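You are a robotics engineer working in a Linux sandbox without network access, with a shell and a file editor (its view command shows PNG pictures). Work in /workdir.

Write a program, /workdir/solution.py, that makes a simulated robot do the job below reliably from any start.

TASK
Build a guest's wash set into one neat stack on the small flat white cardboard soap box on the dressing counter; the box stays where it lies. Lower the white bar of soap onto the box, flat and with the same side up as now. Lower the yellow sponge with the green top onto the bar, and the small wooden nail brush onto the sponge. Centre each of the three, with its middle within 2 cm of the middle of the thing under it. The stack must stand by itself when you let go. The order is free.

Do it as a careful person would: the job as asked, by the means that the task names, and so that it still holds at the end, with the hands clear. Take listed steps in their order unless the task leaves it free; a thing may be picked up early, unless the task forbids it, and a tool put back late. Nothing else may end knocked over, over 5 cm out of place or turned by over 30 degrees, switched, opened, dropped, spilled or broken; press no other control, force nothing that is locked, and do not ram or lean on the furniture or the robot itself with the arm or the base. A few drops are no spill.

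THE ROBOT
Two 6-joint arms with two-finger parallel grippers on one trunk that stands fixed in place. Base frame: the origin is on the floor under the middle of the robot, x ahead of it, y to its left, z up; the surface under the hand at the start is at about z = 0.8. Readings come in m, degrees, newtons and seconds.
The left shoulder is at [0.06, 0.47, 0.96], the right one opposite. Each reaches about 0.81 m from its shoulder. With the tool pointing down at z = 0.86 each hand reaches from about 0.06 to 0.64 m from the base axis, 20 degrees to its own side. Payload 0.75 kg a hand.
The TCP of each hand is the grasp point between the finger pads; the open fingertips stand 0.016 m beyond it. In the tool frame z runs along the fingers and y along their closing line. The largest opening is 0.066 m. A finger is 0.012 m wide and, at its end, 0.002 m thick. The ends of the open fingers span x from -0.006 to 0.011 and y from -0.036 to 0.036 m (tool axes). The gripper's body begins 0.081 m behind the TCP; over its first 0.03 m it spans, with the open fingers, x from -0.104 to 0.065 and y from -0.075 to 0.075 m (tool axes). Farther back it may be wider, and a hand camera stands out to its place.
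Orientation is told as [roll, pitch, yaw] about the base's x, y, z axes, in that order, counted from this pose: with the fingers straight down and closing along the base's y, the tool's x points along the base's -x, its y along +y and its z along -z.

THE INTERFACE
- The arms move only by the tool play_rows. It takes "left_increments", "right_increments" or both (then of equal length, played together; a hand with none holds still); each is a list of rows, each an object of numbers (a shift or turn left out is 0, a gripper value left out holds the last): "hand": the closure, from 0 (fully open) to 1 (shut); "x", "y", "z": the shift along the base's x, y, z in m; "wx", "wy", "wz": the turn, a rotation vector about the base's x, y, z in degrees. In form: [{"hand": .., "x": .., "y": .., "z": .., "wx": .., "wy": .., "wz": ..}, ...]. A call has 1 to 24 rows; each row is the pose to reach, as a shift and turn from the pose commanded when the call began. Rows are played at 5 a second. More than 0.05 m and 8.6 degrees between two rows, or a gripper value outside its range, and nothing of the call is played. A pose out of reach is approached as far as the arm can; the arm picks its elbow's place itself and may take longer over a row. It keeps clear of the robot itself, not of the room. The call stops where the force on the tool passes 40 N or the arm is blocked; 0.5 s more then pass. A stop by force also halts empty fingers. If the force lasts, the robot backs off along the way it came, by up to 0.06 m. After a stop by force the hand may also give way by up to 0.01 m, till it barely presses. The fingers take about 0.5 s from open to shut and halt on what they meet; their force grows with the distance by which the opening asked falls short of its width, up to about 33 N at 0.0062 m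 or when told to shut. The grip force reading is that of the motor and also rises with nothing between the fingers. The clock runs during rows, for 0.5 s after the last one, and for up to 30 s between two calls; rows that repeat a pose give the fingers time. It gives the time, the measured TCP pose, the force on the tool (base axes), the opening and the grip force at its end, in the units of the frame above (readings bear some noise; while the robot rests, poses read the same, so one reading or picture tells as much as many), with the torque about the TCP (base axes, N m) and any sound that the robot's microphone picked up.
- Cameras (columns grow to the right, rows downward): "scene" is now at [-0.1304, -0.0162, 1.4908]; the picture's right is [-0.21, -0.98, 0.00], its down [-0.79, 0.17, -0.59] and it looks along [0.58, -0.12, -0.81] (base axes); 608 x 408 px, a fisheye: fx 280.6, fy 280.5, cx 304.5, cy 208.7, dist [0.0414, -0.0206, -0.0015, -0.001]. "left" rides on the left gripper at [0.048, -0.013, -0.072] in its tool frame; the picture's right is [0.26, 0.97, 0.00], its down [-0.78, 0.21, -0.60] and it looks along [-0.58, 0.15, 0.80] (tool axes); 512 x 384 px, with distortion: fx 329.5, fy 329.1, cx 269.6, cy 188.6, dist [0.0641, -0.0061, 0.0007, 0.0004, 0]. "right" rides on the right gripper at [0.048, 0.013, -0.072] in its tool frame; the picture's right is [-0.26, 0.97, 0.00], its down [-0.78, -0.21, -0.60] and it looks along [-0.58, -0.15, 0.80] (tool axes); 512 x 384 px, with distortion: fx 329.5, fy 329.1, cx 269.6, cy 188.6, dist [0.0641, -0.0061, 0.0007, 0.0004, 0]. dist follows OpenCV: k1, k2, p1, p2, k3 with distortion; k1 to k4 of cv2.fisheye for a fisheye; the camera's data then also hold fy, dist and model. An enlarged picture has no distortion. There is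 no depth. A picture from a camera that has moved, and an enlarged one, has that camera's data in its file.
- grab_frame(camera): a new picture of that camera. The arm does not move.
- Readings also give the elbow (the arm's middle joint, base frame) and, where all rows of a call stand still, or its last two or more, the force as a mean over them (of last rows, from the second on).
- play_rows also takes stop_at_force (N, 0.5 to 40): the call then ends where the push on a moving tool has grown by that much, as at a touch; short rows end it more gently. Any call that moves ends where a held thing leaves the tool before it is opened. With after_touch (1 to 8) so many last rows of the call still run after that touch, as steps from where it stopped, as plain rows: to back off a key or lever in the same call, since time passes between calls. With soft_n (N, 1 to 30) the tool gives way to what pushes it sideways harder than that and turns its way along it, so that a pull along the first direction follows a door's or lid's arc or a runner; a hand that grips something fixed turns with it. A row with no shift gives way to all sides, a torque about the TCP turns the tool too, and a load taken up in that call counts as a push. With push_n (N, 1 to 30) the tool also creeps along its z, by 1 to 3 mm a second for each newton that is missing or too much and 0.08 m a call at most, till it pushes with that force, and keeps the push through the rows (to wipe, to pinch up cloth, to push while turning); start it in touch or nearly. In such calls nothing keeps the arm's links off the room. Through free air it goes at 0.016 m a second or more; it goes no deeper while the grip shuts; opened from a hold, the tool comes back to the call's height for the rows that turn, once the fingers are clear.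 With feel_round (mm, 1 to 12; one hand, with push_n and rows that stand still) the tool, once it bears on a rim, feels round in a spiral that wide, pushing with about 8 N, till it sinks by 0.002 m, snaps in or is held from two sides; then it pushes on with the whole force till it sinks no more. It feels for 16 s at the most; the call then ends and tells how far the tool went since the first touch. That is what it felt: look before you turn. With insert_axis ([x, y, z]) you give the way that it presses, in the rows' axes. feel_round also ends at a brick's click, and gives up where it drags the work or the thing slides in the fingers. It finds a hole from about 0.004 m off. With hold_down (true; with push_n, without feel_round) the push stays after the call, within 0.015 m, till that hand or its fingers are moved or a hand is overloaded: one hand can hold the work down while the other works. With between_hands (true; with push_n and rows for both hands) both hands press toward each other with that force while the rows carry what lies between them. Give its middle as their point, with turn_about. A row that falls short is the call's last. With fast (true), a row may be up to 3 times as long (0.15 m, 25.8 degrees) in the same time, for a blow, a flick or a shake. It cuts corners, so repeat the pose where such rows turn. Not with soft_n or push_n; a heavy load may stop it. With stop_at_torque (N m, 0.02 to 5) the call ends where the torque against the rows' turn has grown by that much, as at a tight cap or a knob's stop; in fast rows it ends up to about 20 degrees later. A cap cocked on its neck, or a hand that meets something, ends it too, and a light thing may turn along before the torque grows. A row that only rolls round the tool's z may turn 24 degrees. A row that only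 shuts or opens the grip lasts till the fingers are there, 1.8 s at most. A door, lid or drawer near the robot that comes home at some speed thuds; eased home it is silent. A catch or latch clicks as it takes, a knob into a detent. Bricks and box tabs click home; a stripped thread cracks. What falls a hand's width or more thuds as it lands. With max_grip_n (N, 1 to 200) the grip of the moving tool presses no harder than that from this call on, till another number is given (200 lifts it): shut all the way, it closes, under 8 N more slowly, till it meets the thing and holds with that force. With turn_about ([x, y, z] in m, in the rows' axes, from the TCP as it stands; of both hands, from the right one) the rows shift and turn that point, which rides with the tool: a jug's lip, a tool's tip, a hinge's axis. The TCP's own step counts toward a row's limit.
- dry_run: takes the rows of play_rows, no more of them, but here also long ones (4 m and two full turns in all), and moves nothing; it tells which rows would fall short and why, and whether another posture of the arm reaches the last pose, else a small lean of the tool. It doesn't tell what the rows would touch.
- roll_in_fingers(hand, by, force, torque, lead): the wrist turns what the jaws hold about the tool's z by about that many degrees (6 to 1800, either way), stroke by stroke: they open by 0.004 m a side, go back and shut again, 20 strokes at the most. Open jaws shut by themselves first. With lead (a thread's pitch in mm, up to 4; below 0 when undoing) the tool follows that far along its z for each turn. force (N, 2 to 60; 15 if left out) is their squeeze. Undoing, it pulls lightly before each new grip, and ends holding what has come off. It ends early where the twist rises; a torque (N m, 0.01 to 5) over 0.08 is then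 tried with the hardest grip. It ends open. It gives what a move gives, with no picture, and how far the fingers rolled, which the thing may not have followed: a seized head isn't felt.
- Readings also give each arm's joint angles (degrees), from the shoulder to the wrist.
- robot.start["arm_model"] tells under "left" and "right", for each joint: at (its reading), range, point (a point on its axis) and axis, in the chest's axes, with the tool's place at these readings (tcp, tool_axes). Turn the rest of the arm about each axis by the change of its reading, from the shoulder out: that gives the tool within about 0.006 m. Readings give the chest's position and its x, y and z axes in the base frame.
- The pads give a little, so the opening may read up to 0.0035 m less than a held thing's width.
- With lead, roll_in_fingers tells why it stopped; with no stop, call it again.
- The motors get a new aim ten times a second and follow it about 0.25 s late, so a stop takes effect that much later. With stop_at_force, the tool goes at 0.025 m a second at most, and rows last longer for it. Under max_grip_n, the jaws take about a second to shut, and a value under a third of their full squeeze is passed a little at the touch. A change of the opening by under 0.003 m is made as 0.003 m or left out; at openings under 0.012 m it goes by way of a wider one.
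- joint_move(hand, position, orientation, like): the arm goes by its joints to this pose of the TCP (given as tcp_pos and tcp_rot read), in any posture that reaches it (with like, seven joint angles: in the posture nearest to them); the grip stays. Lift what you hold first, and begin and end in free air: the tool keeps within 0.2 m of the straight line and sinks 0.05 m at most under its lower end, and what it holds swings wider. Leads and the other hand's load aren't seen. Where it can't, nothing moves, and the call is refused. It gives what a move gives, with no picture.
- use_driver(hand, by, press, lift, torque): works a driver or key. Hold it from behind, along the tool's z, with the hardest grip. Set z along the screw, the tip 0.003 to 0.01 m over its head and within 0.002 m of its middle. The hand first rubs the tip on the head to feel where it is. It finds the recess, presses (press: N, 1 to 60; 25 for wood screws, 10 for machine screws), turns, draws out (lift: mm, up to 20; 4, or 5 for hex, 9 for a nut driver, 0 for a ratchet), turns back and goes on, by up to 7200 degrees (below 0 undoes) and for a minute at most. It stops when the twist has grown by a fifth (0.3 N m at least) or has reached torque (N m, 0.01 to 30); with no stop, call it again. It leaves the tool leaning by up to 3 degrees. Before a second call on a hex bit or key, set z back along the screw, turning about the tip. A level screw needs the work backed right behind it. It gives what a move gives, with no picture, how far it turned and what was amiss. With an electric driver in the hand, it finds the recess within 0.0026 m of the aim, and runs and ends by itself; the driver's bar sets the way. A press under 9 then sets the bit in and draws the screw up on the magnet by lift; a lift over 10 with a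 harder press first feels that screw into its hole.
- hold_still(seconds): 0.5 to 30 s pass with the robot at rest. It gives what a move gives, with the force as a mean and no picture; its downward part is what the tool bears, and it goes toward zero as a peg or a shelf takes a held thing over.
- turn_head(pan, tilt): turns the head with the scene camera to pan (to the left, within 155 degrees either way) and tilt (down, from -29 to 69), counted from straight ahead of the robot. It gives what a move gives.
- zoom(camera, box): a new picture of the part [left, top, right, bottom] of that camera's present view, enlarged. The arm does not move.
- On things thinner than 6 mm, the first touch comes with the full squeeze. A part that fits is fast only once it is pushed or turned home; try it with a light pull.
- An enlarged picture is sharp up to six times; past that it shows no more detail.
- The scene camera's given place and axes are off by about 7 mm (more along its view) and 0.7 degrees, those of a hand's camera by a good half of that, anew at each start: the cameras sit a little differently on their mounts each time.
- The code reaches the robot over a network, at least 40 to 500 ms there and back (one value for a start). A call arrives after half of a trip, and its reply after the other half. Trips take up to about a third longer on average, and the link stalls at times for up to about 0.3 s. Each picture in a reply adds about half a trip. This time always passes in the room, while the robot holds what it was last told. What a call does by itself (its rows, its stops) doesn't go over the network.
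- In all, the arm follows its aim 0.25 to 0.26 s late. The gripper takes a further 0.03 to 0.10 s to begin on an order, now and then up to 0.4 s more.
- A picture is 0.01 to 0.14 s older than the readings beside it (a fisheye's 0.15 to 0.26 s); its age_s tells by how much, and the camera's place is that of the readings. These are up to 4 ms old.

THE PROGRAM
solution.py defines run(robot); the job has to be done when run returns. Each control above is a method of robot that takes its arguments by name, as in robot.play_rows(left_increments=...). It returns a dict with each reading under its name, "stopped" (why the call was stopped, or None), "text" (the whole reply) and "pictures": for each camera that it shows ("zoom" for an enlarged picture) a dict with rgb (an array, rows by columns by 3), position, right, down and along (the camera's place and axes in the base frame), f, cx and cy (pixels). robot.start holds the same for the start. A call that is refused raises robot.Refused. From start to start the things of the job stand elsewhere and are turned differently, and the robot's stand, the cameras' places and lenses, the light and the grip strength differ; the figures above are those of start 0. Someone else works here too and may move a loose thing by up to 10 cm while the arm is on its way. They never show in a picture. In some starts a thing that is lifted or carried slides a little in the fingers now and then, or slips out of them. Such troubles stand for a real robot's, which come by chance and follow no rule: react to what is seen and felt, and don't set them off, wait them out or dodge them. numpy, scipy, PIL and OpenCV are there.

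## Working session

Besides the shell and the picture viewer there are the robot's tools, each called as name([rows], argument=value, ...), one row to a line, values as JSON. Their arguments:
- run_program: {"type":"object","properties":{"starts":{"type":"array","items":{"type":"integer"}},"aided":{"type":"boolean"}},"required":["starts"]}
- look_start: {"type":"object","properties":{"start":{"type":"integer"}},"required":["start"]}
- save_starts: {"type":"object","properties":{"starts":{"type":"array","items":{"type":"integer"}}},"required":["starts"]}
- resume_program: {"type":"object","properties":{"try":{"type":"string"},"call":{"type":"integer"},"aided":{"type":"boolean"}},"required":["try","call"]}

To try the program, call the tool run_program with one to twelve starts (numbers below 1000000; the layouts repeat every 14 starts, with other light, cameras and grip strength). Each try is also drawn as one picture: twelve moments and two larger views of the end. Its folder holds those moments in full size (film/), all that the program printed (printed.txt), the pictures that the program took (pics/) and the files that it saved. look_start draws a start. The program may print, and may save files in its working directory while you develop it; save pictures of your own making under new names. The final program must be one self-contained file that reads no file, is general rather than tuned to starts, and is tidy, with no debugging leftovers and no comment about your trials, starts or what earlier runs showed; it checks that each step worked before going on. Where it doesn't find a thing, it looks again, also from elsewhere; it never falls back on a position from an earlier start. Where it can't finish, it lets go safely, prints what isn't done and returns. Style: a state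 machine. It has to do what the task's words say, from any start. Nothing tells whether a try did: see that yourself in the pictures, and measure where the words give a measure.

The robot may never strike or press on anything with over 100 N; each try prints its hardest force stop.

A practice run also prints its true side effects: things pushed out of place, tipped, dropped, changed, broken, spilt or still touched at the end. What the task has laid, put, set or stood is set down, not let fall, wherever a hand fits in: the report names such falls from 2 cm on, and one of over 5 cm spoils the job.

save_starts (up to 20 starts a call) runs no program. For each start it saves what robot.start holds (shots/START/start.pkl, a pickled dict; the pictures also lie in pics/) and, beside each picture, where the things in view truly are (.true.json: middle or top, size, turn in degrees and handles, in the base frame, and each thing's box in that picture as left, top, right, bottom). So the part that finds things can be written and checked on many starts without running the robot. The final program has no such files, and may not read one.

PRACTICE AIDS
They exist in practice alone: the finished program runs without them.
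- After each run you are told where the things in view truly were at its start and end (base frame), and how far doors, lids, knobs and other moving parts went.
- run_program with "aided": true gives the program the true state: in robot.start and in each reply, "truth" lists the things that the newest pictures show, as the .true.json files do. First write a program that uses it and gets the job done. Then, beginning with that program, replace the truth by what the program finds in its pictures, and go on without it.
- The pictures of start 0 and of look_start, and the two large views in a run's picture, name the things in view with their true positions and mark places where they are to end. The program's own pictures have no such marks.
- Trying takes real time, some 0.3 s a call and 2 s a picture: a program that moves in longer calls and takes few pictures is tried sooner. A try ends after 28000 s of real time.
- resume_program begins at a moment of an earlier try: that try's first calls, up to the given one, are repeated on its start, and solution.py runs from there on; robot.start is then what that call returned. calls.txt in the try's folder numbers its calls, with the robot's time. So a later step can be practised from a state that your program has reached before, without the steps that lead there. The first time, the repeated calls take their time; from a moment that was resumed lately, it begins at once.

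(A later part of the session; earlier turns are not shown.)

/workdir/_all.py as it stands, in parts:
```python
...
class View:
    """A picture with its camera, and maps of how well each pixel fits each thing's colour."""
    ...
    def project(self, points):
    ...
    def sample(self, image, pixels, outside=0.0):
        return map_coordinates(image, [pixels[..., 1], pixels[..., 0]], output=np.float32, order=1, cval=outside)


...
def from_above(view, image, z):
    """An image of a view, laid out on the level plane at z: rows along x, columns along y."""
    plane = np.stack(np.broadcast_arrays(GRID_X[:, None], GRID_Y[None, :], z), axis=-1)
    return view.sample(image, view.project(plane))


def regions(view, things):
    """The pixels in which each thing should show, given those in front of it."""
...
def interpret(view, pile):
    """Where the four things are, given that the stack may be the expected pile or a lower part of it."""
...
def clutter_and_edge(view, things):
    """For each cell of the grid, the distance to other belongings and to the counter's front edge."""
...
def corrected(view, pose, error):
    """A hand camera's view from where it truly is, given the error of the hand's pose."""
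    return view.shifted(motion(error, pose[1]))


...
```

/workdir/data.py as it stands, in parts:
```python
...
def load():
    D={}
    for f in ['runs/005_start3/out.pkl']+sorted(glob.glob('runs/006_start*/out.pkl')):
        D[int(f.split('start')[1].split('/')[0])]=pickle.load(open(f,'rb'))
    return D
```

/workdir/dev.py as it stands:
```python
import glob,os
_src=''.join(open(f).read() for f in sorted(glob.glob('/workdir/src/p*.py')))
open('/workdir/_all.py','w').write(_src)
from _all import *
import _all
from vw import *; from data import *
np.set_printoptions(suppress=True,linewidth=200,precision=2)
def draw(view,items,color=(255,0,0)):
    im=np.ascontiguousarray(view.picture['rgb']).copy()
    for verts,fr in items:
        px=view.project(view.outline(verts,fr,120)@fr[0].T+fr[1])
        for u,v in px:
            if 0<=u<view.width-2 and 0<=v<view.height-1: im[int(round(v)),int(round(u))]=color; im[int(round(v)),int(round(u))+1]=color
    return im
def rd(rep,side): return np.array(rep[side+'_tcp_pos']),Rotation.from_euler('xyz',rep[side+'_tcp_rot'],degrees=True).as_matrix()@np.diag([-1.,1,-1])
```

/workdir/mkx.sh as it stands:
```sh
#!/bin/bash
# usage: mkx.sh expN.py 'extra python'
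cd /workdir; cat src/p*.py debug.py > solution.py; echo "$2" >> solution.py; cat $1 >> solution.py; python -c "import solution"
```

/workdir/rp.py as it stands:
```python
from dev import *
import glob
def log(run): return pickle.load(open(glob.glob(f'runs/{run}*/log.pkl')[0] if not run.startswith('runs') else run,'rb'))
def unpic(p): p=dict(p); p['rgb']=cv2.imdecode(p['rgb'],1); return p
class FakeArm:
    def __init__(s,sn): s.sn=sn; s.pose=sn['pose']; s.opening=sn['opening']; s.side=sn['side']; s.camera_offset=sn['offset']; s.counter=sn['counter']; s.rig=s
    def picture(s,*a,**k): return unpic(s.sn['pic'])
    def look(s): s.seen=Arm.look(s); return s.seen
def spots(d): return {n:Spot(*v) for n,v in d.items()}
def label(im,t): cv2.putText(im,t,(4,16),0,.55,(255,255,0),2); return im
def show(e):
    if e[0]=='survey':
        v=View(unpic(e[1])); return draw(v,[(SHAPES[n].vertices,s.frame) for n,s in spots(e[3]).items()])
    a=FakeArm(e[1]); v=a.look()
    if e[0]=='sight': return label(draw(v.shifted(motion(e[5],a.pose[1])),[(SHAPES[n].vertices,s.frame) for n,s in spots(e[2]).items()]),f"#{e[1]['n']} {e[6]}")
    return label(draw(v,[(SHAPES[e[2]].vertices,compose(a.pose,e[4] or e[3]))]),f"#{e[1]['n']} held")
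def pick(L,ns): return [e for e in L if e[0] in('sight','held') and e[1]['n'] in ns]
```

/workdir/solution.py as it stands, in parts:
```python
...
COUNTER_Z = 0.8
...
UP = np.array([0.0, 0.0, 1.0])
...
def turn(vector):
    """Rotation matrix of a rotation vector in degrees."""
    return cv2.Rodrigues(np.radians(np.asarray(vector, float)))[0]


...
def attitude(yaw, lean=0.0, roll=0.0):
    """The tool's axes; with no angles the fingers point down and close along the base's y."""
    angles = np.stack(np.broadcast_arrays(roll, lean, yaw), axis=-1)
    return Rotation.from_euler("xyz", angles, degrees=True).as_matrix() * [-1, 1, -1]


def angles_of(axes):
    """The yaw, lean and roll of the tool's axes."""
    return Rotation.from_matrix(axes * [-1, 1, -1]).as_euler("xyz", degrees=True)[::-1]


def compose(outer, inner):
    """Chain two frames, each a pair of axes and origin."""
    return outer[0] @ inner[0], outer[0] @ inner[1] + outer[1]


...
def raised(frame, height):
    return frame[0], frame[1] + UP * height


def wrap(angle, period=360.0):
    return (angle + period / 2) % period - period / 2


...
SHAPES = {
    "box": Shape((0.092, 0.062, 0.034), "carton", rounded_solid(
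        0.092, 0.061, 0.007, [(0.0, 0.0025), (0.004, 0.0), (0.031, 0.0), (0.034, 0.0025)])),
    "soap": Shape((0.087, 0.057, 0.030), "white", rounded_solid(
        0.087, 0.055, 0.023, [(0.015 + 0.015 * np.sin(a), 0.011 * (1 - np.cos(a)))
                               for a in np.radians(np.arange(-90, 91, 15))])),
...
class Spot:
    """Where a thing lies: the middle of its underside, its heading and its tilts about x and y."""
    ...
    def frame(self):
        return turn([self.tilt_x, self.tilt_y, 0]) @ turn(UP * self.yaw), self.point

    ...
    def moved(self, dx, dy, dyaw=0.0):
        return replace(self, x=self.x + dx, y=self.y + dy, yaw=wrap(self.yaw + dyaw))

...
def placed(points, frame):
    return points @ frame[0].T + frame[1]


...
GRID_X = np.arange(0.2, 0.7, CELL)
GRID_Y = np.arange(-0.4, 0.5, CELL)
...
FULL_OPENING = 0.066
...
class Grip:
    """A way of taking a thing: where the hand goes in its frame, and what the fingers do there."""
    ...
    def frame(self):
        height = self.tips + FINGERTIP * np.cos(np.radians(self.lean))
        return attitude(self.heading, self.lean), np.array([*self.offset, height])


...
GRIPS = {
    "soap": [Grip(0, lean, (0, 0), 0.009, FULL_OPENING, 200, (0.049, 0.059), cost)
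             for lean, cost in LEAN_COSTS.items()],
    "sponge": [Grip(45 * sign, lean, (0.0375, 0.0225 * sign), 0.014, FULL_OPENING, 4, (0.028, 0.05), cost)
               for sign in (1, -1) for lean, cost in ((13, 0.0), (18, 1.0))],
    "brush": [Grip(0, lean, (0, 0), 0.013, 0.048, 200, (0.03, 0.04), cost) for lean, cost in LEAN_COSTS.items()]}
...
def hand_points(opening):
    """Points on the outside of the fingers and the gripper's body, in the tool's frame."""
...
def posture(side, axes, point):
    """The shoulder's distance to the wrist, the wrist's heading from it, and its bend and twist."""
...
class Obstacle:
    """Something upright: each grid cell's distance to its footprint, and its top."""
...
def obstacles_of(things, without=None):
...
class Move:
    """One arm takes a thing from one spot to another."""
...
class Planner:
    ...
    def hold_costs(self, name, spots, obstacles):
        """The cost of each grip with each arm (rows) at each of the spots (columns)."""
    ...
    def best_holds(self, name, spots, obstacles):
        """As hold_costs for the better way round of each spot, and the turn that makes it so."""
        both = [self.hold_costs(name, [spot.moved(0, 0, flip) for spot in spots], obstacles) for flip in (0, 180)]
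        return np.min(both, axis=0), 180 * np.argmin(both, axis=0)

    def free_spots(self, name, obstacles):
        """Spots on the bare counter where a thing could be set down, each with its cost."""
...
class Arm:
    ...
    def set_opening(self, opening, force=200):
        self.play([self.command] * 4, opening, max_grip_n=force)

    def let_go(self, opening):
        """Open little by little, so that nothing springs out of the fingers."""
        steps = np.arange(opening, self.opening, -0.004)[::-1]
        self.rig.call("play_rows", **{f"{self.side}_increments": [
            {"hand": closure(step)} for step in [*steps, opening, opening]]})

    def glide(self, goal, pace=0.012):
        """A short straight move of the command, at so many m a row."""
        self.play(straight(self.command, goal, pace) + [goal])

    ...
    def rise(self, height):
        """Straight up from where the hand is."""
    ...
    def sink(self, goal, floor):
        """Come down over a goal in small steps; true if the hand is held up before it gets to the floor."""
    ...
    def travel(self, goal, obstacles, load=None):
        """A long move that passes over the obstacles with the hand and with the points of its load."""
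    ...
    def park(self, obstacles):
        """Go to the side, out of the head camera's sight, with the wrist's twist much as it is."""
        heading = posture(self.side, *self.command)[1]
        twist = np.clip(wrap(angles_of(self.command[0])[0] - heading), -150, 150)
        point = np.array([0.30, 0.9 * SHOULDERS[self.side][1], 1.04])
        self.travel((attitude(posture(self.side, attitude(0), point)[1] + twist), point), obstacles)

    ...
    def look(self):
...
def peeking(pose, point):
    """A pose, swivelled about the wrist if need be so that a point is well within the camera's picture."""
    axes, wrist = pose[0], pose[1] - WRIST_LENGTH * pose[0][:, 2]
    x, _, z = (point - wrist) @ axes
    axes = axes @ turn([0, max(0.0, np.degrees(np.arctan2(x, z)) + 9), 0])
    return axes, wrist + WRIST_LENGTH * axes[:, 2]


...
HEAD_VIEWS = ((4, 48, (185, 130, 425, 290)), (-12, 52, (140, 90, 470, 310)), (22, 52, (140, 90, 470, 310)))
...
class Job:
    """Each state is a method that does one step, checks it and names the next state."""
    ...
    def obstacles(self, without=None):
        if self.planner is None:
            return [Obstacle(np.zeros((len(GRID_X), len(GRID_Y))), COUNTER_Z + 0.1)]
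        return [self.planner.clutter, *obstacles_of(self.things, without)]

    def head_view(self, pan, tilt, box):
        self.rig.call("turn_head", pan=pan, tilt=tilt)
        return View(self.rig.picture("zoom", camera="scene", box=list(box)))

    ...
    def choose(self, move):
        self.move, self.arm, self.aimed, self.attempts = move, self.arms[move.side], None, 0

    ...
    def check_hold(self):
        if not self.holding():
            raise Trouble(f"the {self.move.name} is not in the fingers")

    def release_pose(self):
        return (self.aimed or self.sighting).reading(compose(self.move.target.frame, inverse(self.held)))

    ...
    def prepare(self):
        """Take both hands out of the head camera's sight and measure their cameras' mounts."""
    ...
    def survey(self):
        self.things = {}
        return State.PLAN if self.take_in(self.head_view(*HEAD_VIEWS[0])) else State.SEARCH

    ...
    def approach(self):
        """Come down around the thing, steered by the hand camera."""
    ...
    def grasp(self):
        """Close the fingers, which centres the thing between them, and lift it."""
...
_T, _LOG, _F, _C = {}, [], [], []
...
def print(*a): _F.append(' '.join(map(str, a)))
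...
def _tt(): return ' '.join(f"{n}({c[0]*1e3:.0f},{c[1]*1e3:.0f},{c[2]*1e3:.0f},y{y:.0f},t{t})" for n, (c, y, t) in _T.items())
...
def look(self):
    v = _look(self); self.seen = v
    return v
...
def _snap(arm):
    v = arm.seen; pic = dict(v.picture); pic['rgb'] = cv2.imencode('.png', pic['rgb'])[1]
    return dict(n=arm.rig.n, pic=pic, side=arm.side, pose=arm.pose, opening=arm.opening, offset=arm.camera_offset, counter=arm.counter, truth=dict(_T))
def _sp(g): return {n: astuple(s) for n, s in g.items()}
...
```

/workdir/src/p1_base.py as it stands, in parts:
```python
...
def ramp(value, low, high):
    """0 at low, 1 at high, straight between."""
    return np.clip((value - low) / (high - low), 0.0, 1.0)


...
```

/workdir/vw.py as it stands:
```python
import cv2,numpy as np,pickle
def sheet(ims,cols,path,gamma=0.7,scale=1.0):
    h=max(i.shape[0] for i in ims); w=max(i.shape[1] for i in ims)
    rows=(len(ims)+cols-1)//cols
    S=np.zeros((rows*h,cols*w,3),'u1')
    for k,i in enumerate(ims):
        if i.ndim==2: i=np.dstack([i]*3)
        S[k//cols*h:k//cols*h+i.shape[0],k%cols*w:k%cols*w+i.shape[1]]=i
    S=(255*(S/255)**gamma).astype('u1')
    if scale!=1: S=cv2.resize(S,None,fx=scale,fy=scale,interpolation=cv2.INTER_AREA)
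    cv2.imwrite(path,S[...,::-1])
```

```bash
cd /workdir && python - <<'E'
import pickle
d=pickle.load(open('shots/0/start.pkl','rb'))
for j in d['arm_model']['left']['joints'] if 'joints' in d['arm_model']['left'] else d['arm_model']['left']: print(j)
E
cat > exp12.py <<'E'

def _exp(robot):
    job = Job(robot); job.prepare(); job.survey()
    arm = job.arm = job.arms['left']; job.pile = {'box': job.things['box']}
    off = job.things['box'].point - _T['box'][0]; P = job.planner
    for name, lean, dx, pitch, roll, drop in VARIANTS:
        try:
            base = GRIPS[name][0]; keep = GRIPS[name]
            grip = replace(base, lean=lean, offset=(dx, 0)) if name != 'sponge' else base
            GRIPS[name] = [grip]; obs = obstacles_of(job.things, name)
            take, flip = P.best_holds(name, [job.things[name]], obs); src = job.things[name].moved(0, 0, flip[0, 0])
            spots, sc = P.free_spots(name, obs); ends = []
            for s, c in zip(spots, sc):
                for f in (0, 180):
                    if c > 0.3 or s.y < 0.15: continue
                    t = turn(UP * (s.yaw + f)) @ [roll, pitch, 0]; e = Spot(s.x, s.y, 0, s.yaw + f, t[0], t[1])
                    ends.append(replace(e, z=COUNTER_Z - placed(SHAPES[name].vertices, e.frame)[:, 2].min()))
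            cost = P.hold_costs(name, ends, obs)[0]; k = int(np.argmin(cost)); end = ends[k]; GRIPS[name] = keep
            goal = compose(end.frame, grip.frame)
            print('@', name, 'take', take[0, 0].round(1), 'put', cost[k].round(1), np.round(angles_of(goal[0])), np.round(posture('left', *goal), 2), 'low', round(placed(hand_points(.066), goal)[:, 2].min() * 1e3))
            if take[0, 0] > 25: continue
            job.choose(Move(name, 'left', grip, src, end)); job.approach(); job.grasp()
            floor = [Obstacle(np.zeros((len(GRID_X), len(GRID_Y))), COUNTER_Z)]
            arm.travel(raised(job.release_pose(), 0.048), job.obstacles(name) + floor, placed(SHAPES[name].vertices[::3], job.held)); job.check_hold()
            g = job.release_pose(); print(' above', (arm.pose[1] - g[1]) * 1e3, angles_of(arm.pose[0]))
            borne = arm.sink(arm.pose, g[1][2] + drop); arm.look(); print(' borne', borne, (arm.pose[1] - g[1]) * 1e3, angles_of(arm.pose[0]), _tt())
            arm.let_go(FULL_OPENING); job.held = None; arm.look(); print(' open', _tt()); arm.rise(0.05); arm.park(job.obstacles() + floor)
            v = job.head_view(*HEAD_VIEWS[0]); print('@', _tt()); c, y, _ = _T[name]
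            pic = dict(v.picture); pic['rgb'] = cv2.imencode('.png', pic['rgb'])[1]; _LOG.append(('survey', pic, _sp(job.pile), {}, dict(_T)))
            spot = job.things[name] = Spot(c[0] + off[0], c[1] + off[1], COUNTER_Z, y)
            yaw = wrap(y + 45, 180) - 45
            for h in (0.13, 0.095, 0.07) if name != 'sponge' else (0.17, 0.14):
                pose = peeking((attitude(yaw, 15), spot.point + UP * h), spot.point)
                arm.travel(pose, job.obstacles()) if h > 0.12 else arm.glide(pose)
                arm.look(); _LOG.append(('pic', _snap(arm), name, None, 'x'))
            arm.rise(0.03); arm.park(job.obstacles())
        except Trouble as t:
            print('!! ' + str(t)[:90]); arm.set_opening(FULL_OPENING); job.held = None; arm.rise(0.05); arm.park(job.obstacles())
_run = _exp
E
./mkx.sh exp12.py 'VARIANTS=[("soap",42,-0.012,112,0,-0.02),("brush",40,-0.012,112,0,-0.02),("sponge",13,0,0,70,0.01)]'; python - <<'E'
import sys; sys.path.insert(0,'/workdir')
from solution import *
s=Spot(0,0,0,0,0,112); g=Grip(0,42,(-.012,0),.009,.066,200,(0,1),0); print(angles_of(compose(s.frame,g.frame)[0]), s.frame[0][:,0], attitude(0,42)[:,2])
E
```

```text
at
range
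point
axis
slides
tcp
tool_axes
```

```bash
cd /workdir && python - <<'E'
import pickle
d=pickle.load(open('shots/0/start.pkl','rb')); print(d['arm_model']['left']['range'])
from dev import *
s=Spot(0,0,0,0,0,112); g=Grip(0,42,(-.012,0),.009,.066,200,(0,1),0); print(angles_of(compose(s.frame,g.frame)[0]), s.frame[0][:,0], attitude(0,42)[:,2])
E
```

```text
[[-175.0, 175.0], [-104.0, 70.0], [0.0, 0.0], [2.0, 178.0], [-175.0, 175.0], [-105.0, 126.0], [-175.0, 175.0]]
[180.  26. 180.] [-0.37  0.   -0.93] [-0.67 -0.   -0.74]
```

```bash
cd /workdir && ./mkx.sh exp12.py 'VARIANTS=[("soap",42,0.012,-112,0,-0.02),("brush",40,0.012,-112,0,-0.02),("sponge",13,0,0,70,0.01)]'; python - <<'E'
from dev import *
D=load()
for k in list(D)[:14]:
    v=View(D[k][0]['pic']); T=interpret(v,{'box':Spot(.45,.1,.8,0)})
    print(k,' '.join(f"{n}({s.x*1e3:.0f},{s.y*1e3:.0f},{s.yaw:.0f})" for n,s in T.items()))
E
```

```text
3 box(422,155,104) soap(484,-68,0) sponge(391,47,0) brush(351,-103,-0)
1 box(480,149,80) soap(392,-36,0) sponge(309,253,1) brush(427,-102,-1)
2 box(483,143,104) soap(400,-74,-0) sponge(322,242,0) brush(414,-7,0)
23 box(434,70,11) soap(510,-108,2) sponge(411,293,1) brush(383,175,1)
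25 box(456,117,172) soap(390,-27,0) sponge(345,138,2) brush(468,45,1)
26 box(518,180,60) soap(399,30,0) sponge(394,179,1) brush(414,-67,-0)
27 box(470,137,97) soap(491,-56,0) sponge(304,244,0) brush(379,-29,-0)
4 box(512,120,149) soap(521,21,0) sponge(470,245,0) brush(420,-104,0)
5 box(514,148,102) soap(449,-55,0) sponge(373,101,0) brush(381,30,-1)
6 box(470,96,5) soap(437,-114,-0) sponge(352,151,2) brush(332,-54,-2)
7 box(400,119,165) soap(480,8,-0) sponge(413,213,0) brush(306,31,1)
```

run_program(starts=[26,35,25], aided=true)

```text
start 26: the program ran to its end; ended at 306 s after 242 calls; force stops 0; side effects: soap bar tipped; picture: runs/021_start26/film.png
truly, at the start (base frame, m): bar of soap middle [0.415, 0.026, 0.815], turned 0.0 degrees; soap box middle [0.533, 0.174, 0.817], turned -120.0 degrees; sponge middle [0.408, 0.171, 0.816]; nail brush middle [0.429, -0.072, 0.817], turned 0.0 degrees; powder brush middle [0.7, 0.44, 0.873], turned -90.0 degrees; dryer switch middle [0.702, 0.221, 0.847], slid to -0.0 (shut 0.0, open 0.014); top middle drawer middle [0.542, 0.33, 0.667], slid to 0.0 (shut 0.0, open 0.41); silver bangle middle [0.635, -0.085, 0.806], turned -90.0 degrees
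truly, at the end (base frame, m): bar of soap middle [0.452, 0.38, 0.815], turned -111.0 degrees; soap box middle [0.533, 0.174, 0.817], turned -120.0 degrees; sponge middle [0.408, 0.171, 0.816]; nail brush middle [0.584, 0.377, 0.817], turned -130.0 degrees; lid middle [0.675, -0.375, 0.848], turned -80.0 degrees; powder brush middle [0.7, 0.44, 0.873], turned -90.0 degrees; pink hair roller middle [0.67, -0.5, 0.834], turned -90.0 degrees; pink hair roller middle [0.655, -0.565, 0.834], turned -90.0 degrees; body butter jar middle [0.675, -0.375, 0.825], turned -80.0 degrees
truly, parts that move: dryer switch slides from 0 (shut) to 14 (open) mm: -0 at the start, -0 to -0 on the way, -0 at the end; top middle drawer slides from 0 (shut) to 410 (open) mm: 0 at the start, 0 to 0 on the way, 0 at the end; wide counter drawer slides from 0 (shut) to 410 (open) mm: 0 at the start, 0 to 0 on the way, 0 at the end; cleaner start key slides from 0 (shut) to 2 (open) mm: -0 at the start, -0 to -0 on the way, -0 at the end; second middle drawer slides from 0 (shut) to 410 (open) mm: 0 at the start, 0 to 0 on the way, 0 at the end; toothbrush button slides from 0 (shut) to 2 (open) mm: -0 at the start, -0 to -0 on the way, -0 at the end
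 points
                ~~~~~~~~~~^~~~~~~~~~~~~~~
ValueError: matmul: Input operand 1 has a mismatch in its core dimension 0, with gufunc signature (n?,k),(k,m?)->(n?,m?) (size 3 is different from 0)

@ soap take 2.7 put 20.5 [-90. -70.   0.] [  0; @ soap(452,380,815,y-111,t169) box(533,174,817; @ brush take 4.1 put 20.5 [-105.  -72.   -0.] ; @ soap(452,380,815,y-111,t169) box(533,174,817

start 35: the program ran to its end; ended at 288 s after 184 calls; force stops 0; side effects: none; picture: runs/021_start35/film.png
truly, at the start (base frame, m): bar of soap middle [0.498, 0.005, 0.815], turned 0.0 degrees; soap box middle [0.416, 0.115, 0.817], turned 166.0 degrees; sponge middle [0.429, 0.208, 0.816]; nail brush middle [0.321, 0.028, 0.817], turned 0.0 degrees; silver bangle middle [0.585, -0.135, 0.806], turned -90.0 degrees; gold ring middle [0.62, -0.02, 0.807], turned -90.0 degrees; trinket dish middle [0.62, -0.02, 0.809], turned -90.0 degrees; powder brush middle [0.65, 0.39, 0.873], turned -90.0 degrees; dryer switch middle [0.652, 0.171, 0.847], slid to -0.0 (shut 0.0, open 0.014); wide counter drawer middle [0.491, -0.19, 0.685], slid to 0.0 (shut 0.0, open 0.41); top middle drawer middle [0.492, 0.28, 0.667], slid to 0.0 (shut 0.0, open 0.41); comb middle [0.64, -0.265, 0.802], turned -52.0 degrees; plum hair dryer middle [0.687, 0.227, 0.833], turned -90.0 degrees; cleaner start key middle [0.757, -0.17, 0.902], slid to -0.0 (shut 0.0, open 0.002)
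truly, at the end (base frame, m): bar of soap middle [0.498, 0.005, 0.815], turned 0.0 degrees; soap box middle [0.416, 0.115, 0.817], turned 166.0 degrees; sponge middle [0.366, 0.249, 0.833]; nail brush middle [0.321, 0.029, 0.817], turned 0.0 degrees; lid middle [0.625, -0.425, 0.848], turned -80.0 degrees; powder brush middle [0.65, 0.39, 0.873], turned -90.0 degrees; body butter jar middle [0.625, -0.425, 0.825], turned -80.0 degrees; pink hair roller middle [0.62, -0.55, 0.834], turned -90.0 degrees; pink hair roller middle [0.605, -0.615, 0.834], turned -90.0 degrees; toothbrush head middle [0.714, -0.395, 0.992], turned -90.0 degrees; toothbrush button middle [0.7, -0.395, 0.904], slid to -0.0 (shut 0.0, open 0.002); top middle drawer middle [0.492, 0.28, 0.667], slid to 0.0 (shut 0.0, open 0.41); comb middle [0.64, -0.265, 0.802], turned -52.0 degrees; electric toothbrush middle [0.715, -0.395, 0.884], turned -90.0 degrees
truly, parts that move: dryer switch slides from 0 (shut) to 14 (open) mm: -0 at the start, -0 to -0 on the way, -0 at the end; wide counter drawer slides from 0 (shut) to 410 (open) mm: 0 at the start, 0 to 0 on the way, 0 at the end; top middle drawer slides from 0 (shut) to 410 (open) mm: 0 at the start, 0 to 0 on the way, 0 at the end; cleaner start key slides from 0 (shut) to 2 (open) mm: -0 at the start, -0 to -0 on the way, -0 at the end; toothbrush button slides from 0 (shut) to 2 (open) mm: -0 at the start, -0 to -0 on the way, -0 at the end; jewelry cleaner lid turns from 0 (shut) to 104 (open) degrees: -0 at the start, -0 to -0 on the way, -0 at the end; second middle drawer slides from 0 (shut) to 410 (open) mm: 0 at the start, 0 to 0 on the way, 0 at the end
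@ soap take 19.7 put 20.5 [  0. -70.   0.] [  ; !! the hand does not settle over the soap; @ brush take 1.1 put 20.5 [  0. -72.   0.] [  ; !! the left hand fell short; @ sponge take 0.0 put 20.0 [-57. -35.  54.] [ ; @ soap(498,5,815,y0,t0) box(416,115,817,y166,t sponge(-132,244,18,y68,t+16)

start 25: the program ran to its end; ended at 193 s after 146 calls; force stops 0; side effects: none; picture: runs/021_start25/film.png
truly, at the start (base frame, m): bar of soap middle [0.399, -0.025, 0.815], turned 0.0 degrees; soap box middle [0.465, 0.119, 0.817], turned 172.0 degrees; sponge middle [0.353, 0.139, 0.816]; nail brush middle [0.475, 0.047, 0.817], turned 0.0 degrees; silver bangle middle [0.585, -0.085, 0.806], turned -90.0 degrees; gold ring middle [0.62, 0.03, 0.807], turned -90.0 degrees; wide counter drawer middle [0.491, -0.14, 0.685], slid to 0.0 (shut 0.0, open 0.41); trinket dish middle [0.62, 0.03, 0.809], turned -90.0 degrees; comb middle [0.64, -0.215, 0.802], turned -52.0 degrees; lid middle [0.625, -0.375, 0.848], turned -80.0 degrees; dryer switch middle [0.652, 0.221, 0.847], slid to -0.0 (shut 0.0, open 0.014); body butter jar middle [0.625, -0.375, 0.825], turned -80.0 degrees
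truly, at the end (base frame, m): bar of soap middle [0.4, -0.029, 0.815], turned 0.0 degrees; soap box middle [0.465, 0.12, 0.817], turned 172.0 degrees; sponge middle [0.343, 0.209, 0.833]; nail brush middle [0.455, 0.062, 0.818], turned -11.0 degrees; lid middle [0.625, -0.375, 0.848], turned -80.0 degrees; powder brush middle [0.65, 0.44, 0.873], turned -90.0 degrees; pink hair roller middle [0.62, -0.5, 0.834], turned -90.0 degrees; body butter jar middle [0.625, -0.375, 0.825], turned -80.0 degrees; pink hair roller middle [0.605, -0.565, 0.834], turned -90.0 degrees; toothbrush head middle [0.714, -0.345, 0.992], turned -90.0 degrees; toothbrush button middle [0.7, -0.345, 0.904], slid to -0.0 (shut 0.0, open 0.002); top middle drawer middle [0.492, 0.33, 0.667], slid to 0.0 (shut 0.0, open 0.41); dryer switch middle [0.652, 0.221, 0.847], slid to -0.0 (shut 0.0, open 0.014)
truly, parts that move: wide counter drawer slides from 0 (shut) to 410 (open) mm: 0 at the start, 0 to 0 on the way, 0 at the end; dryer switch slides from 0 (shut) to 14 (open) mm: -0 at the start, -0 to -0 on the way, -0 at the end; top middle drawer slides from 0 (shut) to 410 (open) mm: 0 at the start, 0 to 0 on the way, 0 at the end; toothbrush button slides from 0 (shut) to 2 (open) mm: -0 at the start, -0 to -0 on the way, -0 at the end; cleaner start key slides from 0 (shut) to 2 (open) mm: -0 at the start, -0 to -0 on the way, -0 at the end; jewelry cleaner lid turns from 0 (shut) to 104 (open) degrees: -0 at the start, -0 to -0 on the way, -0 at the end
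@ soap take 1.8 put 20.5 [-90. -70.   0.] [  0; !! a move was stopped: stopped in row 3 (left ; @ brush take 8.3 put 20.5 [-90. -72.   0.] [  ; !! a move was stopped: stopped in row 6 (left ; @ sponge take 0.0 put 20.0 [-57. -35.  54.] [ ; @ soap(400,-29,815,y0,t0) box(465,120,817,y172 sponge(-57,238,18,y83,t+16)
```

```bash
cd /workdir && for s in 26 35 25; do grep -E "^(@|!!| above| borne| open)" runs/021_start$s/log.txt | sed -E 's/box\([^)]*\)//' | cut -c1-230; done; python - <<'E'
from rp import *
ims=[]
for r in ('021_start26',):
    for e in log(r):
        if e[0]=='survey' and not e[3]: ims.append(cv2.resize(unpic(e[1])['rgb'][150:450,0:400],(512,384)))
        if e[0]=='pic' and e[4]=='x': ims.append(unpic(e[1]['pic'])['rgb'])
sheet(ims[:8],4,'v/a.png',gamma=0.8,scale=0.7)
E
```

```text
@ soap take 2.7 put 20.5 [-90. -70.   0.] [  0.4   9.1  78.5 145.4] low 811
 above [ -4.   -0.7 118.7] [-88.2 -67.9  -7.2]
 borne True [-3.2 -0.8  8.9] [-71.5 -66.  -25.1] soap(452,334,844,y-130,t105)  sponge(408,171,816,y180,t+0) brush(429,-72,817,y0,t0)
 open soap(452,380,815,y-111,t169)  sponge(408,171,816,y180,t+0) brush(429,-72,817,y0,t0)
@ soap(452,380,815,y-111,t169)  sponge(408,171,816,y180,t+0) brush(429,-72,817,y0,t0)
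@ brush take 4.1 put 20.5 [-105.  -72.   -0.] [  0.5   6.5  97.5 127.4] low 814
 above [-3.4 -0.5 89.4] [-99.6 -69.9  -7.2]
 borne True [-3.2 -0.4  9.4] [-96.  -71.4 -11.1] soap(452,380,815,y-111,t169)  sponge(408,171,816,y180,t+0) brush(547,329,850,y-119,t111)
 open soap(452,380,815,y-111,t169)  sponge(408,171,816,y180,t+0) brush(584,377,817,y-130,t180)
@ soap(452,380,815,y-111,t169)  sponge(408,171,816,y180,t+0) brush(584,377,817,y-130,t180)
@ soap take 19.7 put 20.5 [  0. -70.   0.] [   0.2  -59.2   66.6 -173.6] low 811
!! the hand does not settle over the soap
@ brush take 1.1 put 20.5 [  0. -72.   0.] [   0.2  -63.    68.4 -172. ] low 814
!! the left hand fell short
@ sponge take 0.0 put 20.0 [-57. -35.  54.] [  0.3 -70.8  61.1 -95.7] low 825
 above [ 0.8 -3.2 69.7] [-54.4 -36.8  52.9]
 borne False [ 1.4 -4.1  9.3] [-54.1 -34.7  52.1] soap(498,5,815,y0,t0)  sponge(363,248,838,y-110,t+19) brush(321,29,817,y0,t0)
 open soap(498,5,815,y0,t0)  sponge(366,249,833,y-112,t+16) brush(321,29,817,y0,t0)
@ soap(498,5,815,y0,t0)  sponge(366,249,833,y-112,t+16) brush(321,29,817,y0,t0)
@ soap take 1.8 put 20.5 [-90. -70.   0.] [  0.3   0.4  71.3 159.3] low 811
!! a move was stopped: stopped in row 3 (left hand): the held thing left the tool; the comman
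@ brush take 8.3 put 20.5 [-90. -72.   0.] [  0.3   1.7  73.6 159.7] low 814
!! a move was stopped: stopped in row 6 (left hand): the held thing left the tool; the comman
@ sponge take 0.0 put 20.0 [-57. -35.  54.] [  0.3 -71.6  61.8 -94. ] low 825
 above [ 0.5 -1.2 61.5] [-52.8 -29.8  47.9]
 borne True [ 0.1 -0.2 61. ] [-52.7 -29.8  47.9] soap(400,-29,815,y0,t0)  sponge(344,221,898,y-94,t+19) brush(455,62,818,y-11,t90)
 open soap(400,-29,815,y0,t0)  sponge(343,209,833,y-97,t+16) brush(455,62,818,y-11,t90)
@ soap(400,-29,815,y0,t0)  sponge(343,209,833,y-97,t+16) brush(455,62,818,y-11,t90)
```

View /workdir/v/a.png

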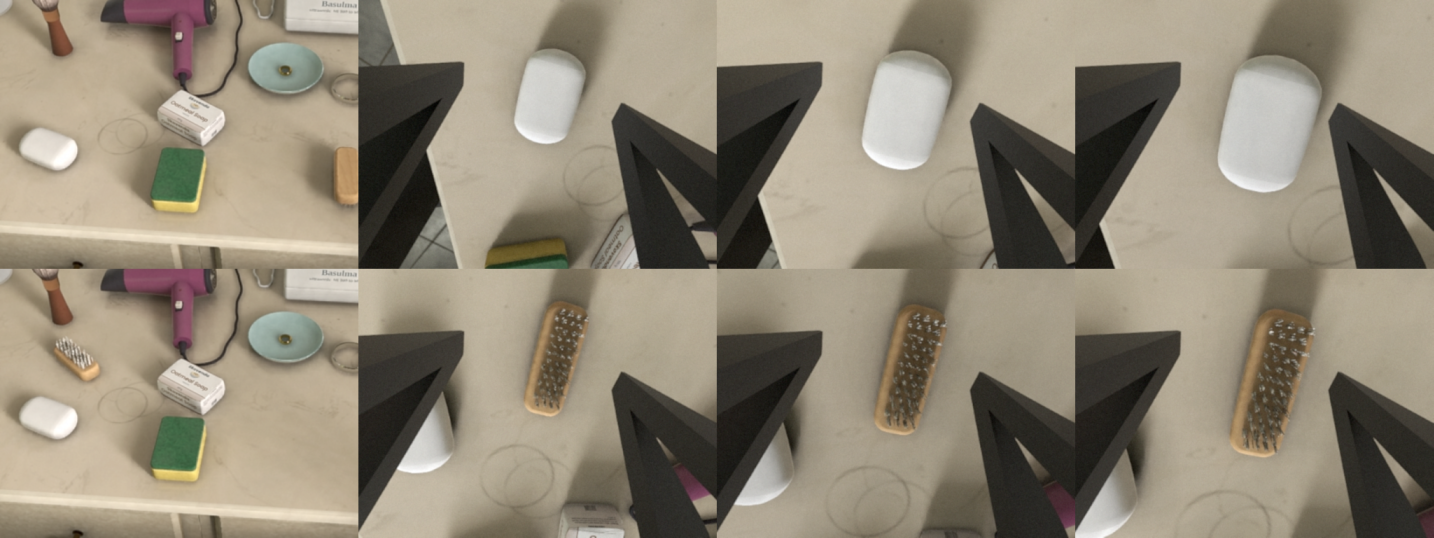

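```bash
cd /workdir && grep -nE "^ ?[A-Z]{4}" runs/020_start33/log.txt | tail -62 | head -16 | cut -c1-120; cat t_j.py | head -20; python - <<'E'
from rp import *
L=log('020_start33'); C=[e for e in L if e[0]=='call']
k=[i for i,e in enumerate(C) if 'right hand out of reach' in e[4]['text']]
for e in C[k[0]-3:k[0]+2]:
    print(e[1],e[2],e[4]['right_tcp_pos'],e[4]['right_tcp_rot'],e[4]['right_joint angles'],e[5]['right'][1],angles_of(e[5]['right'][0]))
print(C[k[0]][4]['text'][:600])
# lettering statistics
import glob
out=[]
for f in sorted(glob.glob('runs/0[12]*/log.pkl')):
    try: L=log(f)
    except Exception: continue
    S=[e for e in L if e[0]=='sight' and list(e[2])==['soap']]
    row=[]
    for i,e in enumerate(S):
        if len(e[4])>3 and e[4][3]=='find' and i+3<len(S) and all(x[4][3]=='follow' for x in S[i+1:i+4]):
            x=S[i+3]; a=FakeArm(x[1]); v=corrected(a.look(),a.pose,x[5]); fr=spots(x[2])['soap'].frame; cell=.0004
            points = np.stack(np.broadcast_arrays(np.arange(-0.032, 0.032, cell)[:, None], np.arange(-0.014, 0.014, cell), 0.0), axis=-1)
            pixels = v.project(placed(points + UP * .03, fr)); clear = minimum_filter(v.sample(v.hidden, pixels, outside=1.0) < 0.01, 9)
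            ink = cv2.morphologyEx(v.sample(v.tones[2], pixels), cv2.MORPH_BLACKHAT, np.ones((9, 9)))
            row.append('%.0f/%.2f'%((ramp(ink,.035,.06)*clear).sum()*cell**2*1e6,clear.mean()))
    out.append(f[11:-8][3:]+':'+','.join(row[:4]))
print(' '.join(out))
E
```

```text
171: RECOVER #364 t 545.0
172: RETREAT #368 t 550.4
173: SURVEY #369 t 554.7
176: SEARCH #371 t 555.8
177: GLIMPSE False {'soap': 17} {'box': (517, 149, 102), 'sponge': (381, 111, 18), 'brush': (393, 22, 4)}
178: PLAN #388 t 583.0
179: MOVE soap left 0 10 (458,93,800,y90) (370,245,800,y90)
180: EXAMINE #388 t 583.0
181: ASKEW soap [467.5 102.4 823.6 101.9  14.3 -54.9] | true soap(455,95,826,y103,t48) box(498,147,817,y103,t0) sponge(3
182: APPROACH #391 t 589.3
184:APPROACH: the soap is not where it was
185: RECOVER #395 t 598.3
186: RETREAT #401 t 606.5
187: SURVEY #403 t 613.0
190: SEARCH #405 t 614.2
191: GLIMPSE False {'soap': 19} {'box': (517, 149, 102), 'sponge': (381, 111, 18), 'brush': (393, 22, 4)}
from rp import *
import sys
L=log(sys.argv[1]); side=sys.argv[4]
for e in L:
    if e[0]=='call' and int(sys.argv[2])<=e[1]<=int(sys.argv[3]) and e[2]!='grab_frame':
        r=e[4]; print(e[1],np.round(np.array(r[side+'_tcp_pos'])*1e3,1),np.round(e[5][side][1]*1e3,1),r[side+'_tcp_rot'],r[side+'_joint angles'],r[side+'_ft_force'],r[side+'_moment'])
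451 play_rows [0.4029, 0.0932, 0.8884] [69.5, 9.2, -46.4] [63.2, 41.5, 0.0, 87.2, 41.5, -23.1, 66.4] [0.41 0.1  0.92] [-46.45  10.42  72.83]
452 play_rows [0.4052, 0.0931, 0.9026] [70.7, 9.3, -46.4] [63.1, 40.2, 0.0, 87.3, 41.8, -23.3, 65.8] [0.41 0.1  0.92] [-45.76  10.08  72.85]
453 play_rows [0.4009, -0.1676, 0.9733] [37.2, 4.6, -70.6] [47.3, 1.7, 0.0, 113.2, 154.9, -32.1, -43.2] [0.41 0.1  0.94] [-45.87  10.01  73.89]
454 play_rows [0.3264, -0.3771, 1.0201] [7.8, -1.3, -92.3] [22.3, -18.3, 0.0, 117.1, 175.5, -74.7, -64.5] [ 0.33 -0.38  1.02] [-92.3  -1.3   7.8]
455 play_rows [0.3237, -0.3779, 1.0268] [8.9, -1.0, -92.3] [22.5, -19.7, 0.0, 117.1, 175.3, -75.0, -64.3] [ 0.33 -0.38  1.02] [-92.3  -1.3   7.8]
clock: 691.5
left_tcp_pos: [0.2994, 0.4217, 1.057]
left_tcp_rot: [-0.8, 1.2, 119.8]
left_ft_force: [3.6, 0.0, 1.3]
left_moment: [-0.01, -0.02, 0.03]
left_gripper_width: 0.0655
left_grip_force: 0.1
left_joint angles: [11.1, -22.7, 0.0, 113.3, 0.4, 88.0, 130.8]
left_elbow: [-0.0001, 0.482, 1.26]
right_tcp_pos: [0.3264, -0.3771, 1.0201]
right_tcp_rot: [7.8, -1.3, -92.3]
right_ft_force: [7.9, 3.5, -1.9]
right_moment: [0.04, -0.41, -0.02]
right_gripper_width: 0.0658
right_grip_force: 0.0
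right_joint angles: [22.3, -18.3, 0.0, 117.1, 175.5, -74.7, -64.5]
right_elbow: [0.025, -0.484, 1.264]
right han
3: 5: 6: 3: 5: 3: 5: 6: 7: 3: 5: 6: 7: 5: 6: 0: 28:136/1.00 29:132/1.00 30:144/1.00,140/1.00 31:144/1.00,142/1.00 32:129/1.00 33:120/1.00,167/1.00 34:137/1.00,135/1.00,140/1.00 35:126/1.00 36:125/1.00,170/1.00 37:134/1.00,165/1.00 38:124/1.00,140/1.00,162/1.00 39:141/1.00 31: 34: 36: 39: 35: 36: 39: 28:133/1.00,129/1.00,140/1.00,138/1.00 32:131/1.00,122/1.00,119/1.00 33:125/1.00,170/1.00,136/0.98,160/1.00 35:125/1.00 37:127/1.00,163/1.00 39: 25:126/1.00 26:116/1.00 35:131/1.00
```

```bash
cd /workdir && python - <<'E'
from rp import *
ims=[]
for r in ('020_start37','020_start39','020_start33','020_start28'):
    e=[e for e in log(r) if e[0]=='survey'][0]; v=View(unpic(e[1])); T=spots(e[3]); c,inl=clutter_and_edge(v,T)
    im=np.dstack([from_above(v,v.rgb[...,k],COUNTER_Z) for k in range(3)]).astype('u1'); im[c==0,0]=255; im[(np.abs(c-0.04)<0.0015)]=(0,0,255); im[np.abs(inl)<.001]=(0,255,0)
    ims.append(np.ascontiguousarray(im[::-1,::-1]))
sheet(ims,2,'v/a.png',gamma=0.8,scale=1.4)
E
python t_j.py 020_start37 203 213 left | cut -c1-70
```

```text
203 [426.8 315.1 833.3] [428.8 313.1 844.7] [3.0, 15.0, 45.6] [17.0, 2
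205 [427.3 315.1 827. ] [429.2 312.9 835. ] [3.2, 15.0, 45.6] [17.0, 2
207 [427.2 313.8 826.1] [430.2 312.7 828.7] [2.9, 15.2, 45.2] [17.1, 2
208 [427.3 313.8 826.1] [430.2 312.7 828.7] [2.9, 15.2, 45.2] [17.1, 2
209 [427.6 313.6 827.5] [432.6 311.7 836.8] [2.8, 15.1, 45.2] [17.1, 2
210 [429.9 312.2 835.7] [434.7 310.7 845. ] [1.7, 14.8, 44.9] [17.1, 2
211 [427.8 314.  844.6] [436.3 310.1 853.2] [2.0, 14.8, 44.9] [17.0, 2
212 [431.2 300.1 959. ] [431.2 300.1 959. ] [1.9, 14.6, 45.6] [18.6, 1
213 [431.2 300.1 959. ] [431.2 300.1 959. ] [1.9, 14.6, 45.6] [18.6, 1
```

View /workdir/v/a.png

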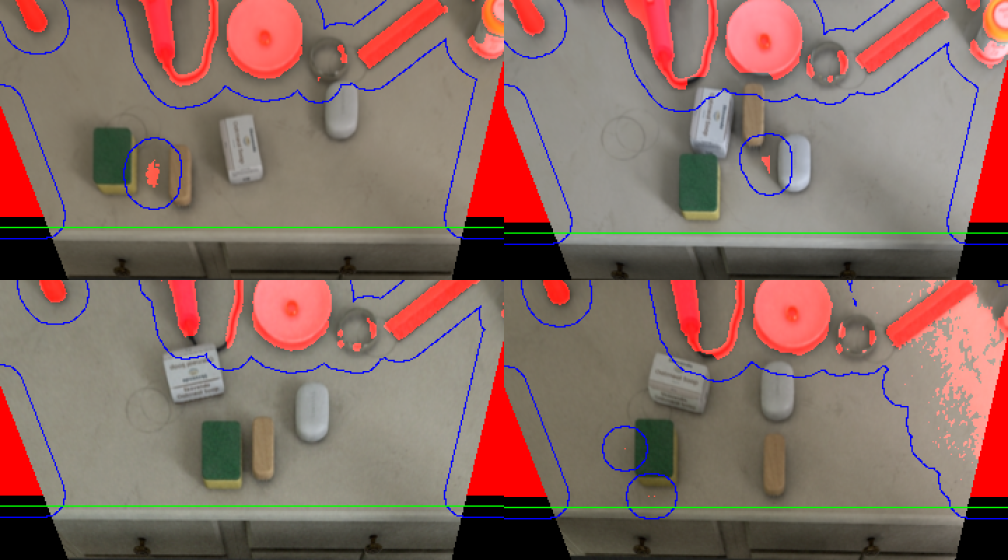

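```bash
cd /workdir && cat > t_cl.py <<'E'
from rp import *
import sys
V=[]
for f in sorted(glob.glob('runs/01[67]*/log.pkl')+glob.glob('runs/020*/log.pkl')):
    e=[e for e in log(f) if e[0]=='survey'][0]
    if f[-10:-8] not in [x[0] for x in V]: V.append((f[-10:-8],View(unpic(e[1])),spots(e[3])))
def foreign(view):
    red,blue,light=view.tones
    edges=cv2.morphologyEx(light,cv2.MORPH_GRADIENT,np.ones((3,3)))
    return np.float32((edges>float(sys.argv[1]))|(np.hypot(red,blue)>float(sys.argv[2]))|(light<-1.0))
ims=[]
for k,v,T in V:
    covered = np.any(list(regions(v, T).values()), axis=0)
    covered = cv2.dilate(from_above(v, np.float32(covered), COUNTER_Z), np.ones((9, 9))) > 0
    c=(from_above(v,1-foreign(v),COUNTER_Z)<0.5)&~covered
    im=np.dstack([from_above(v,v.rgb[...,j],COUNTER_Z) for j in range(3)]).astype('u1'); im[c]=(255,0,0)
    ims.append(label(np.ascontiguousarray(im[::-1,::-1][:170,20:320]),k))
sheet(ims,4,'v/a.png',gamma=0.8,scale=1.1)
E
python t_cl.py 0.12 0.2
```

```text
(no output)
```

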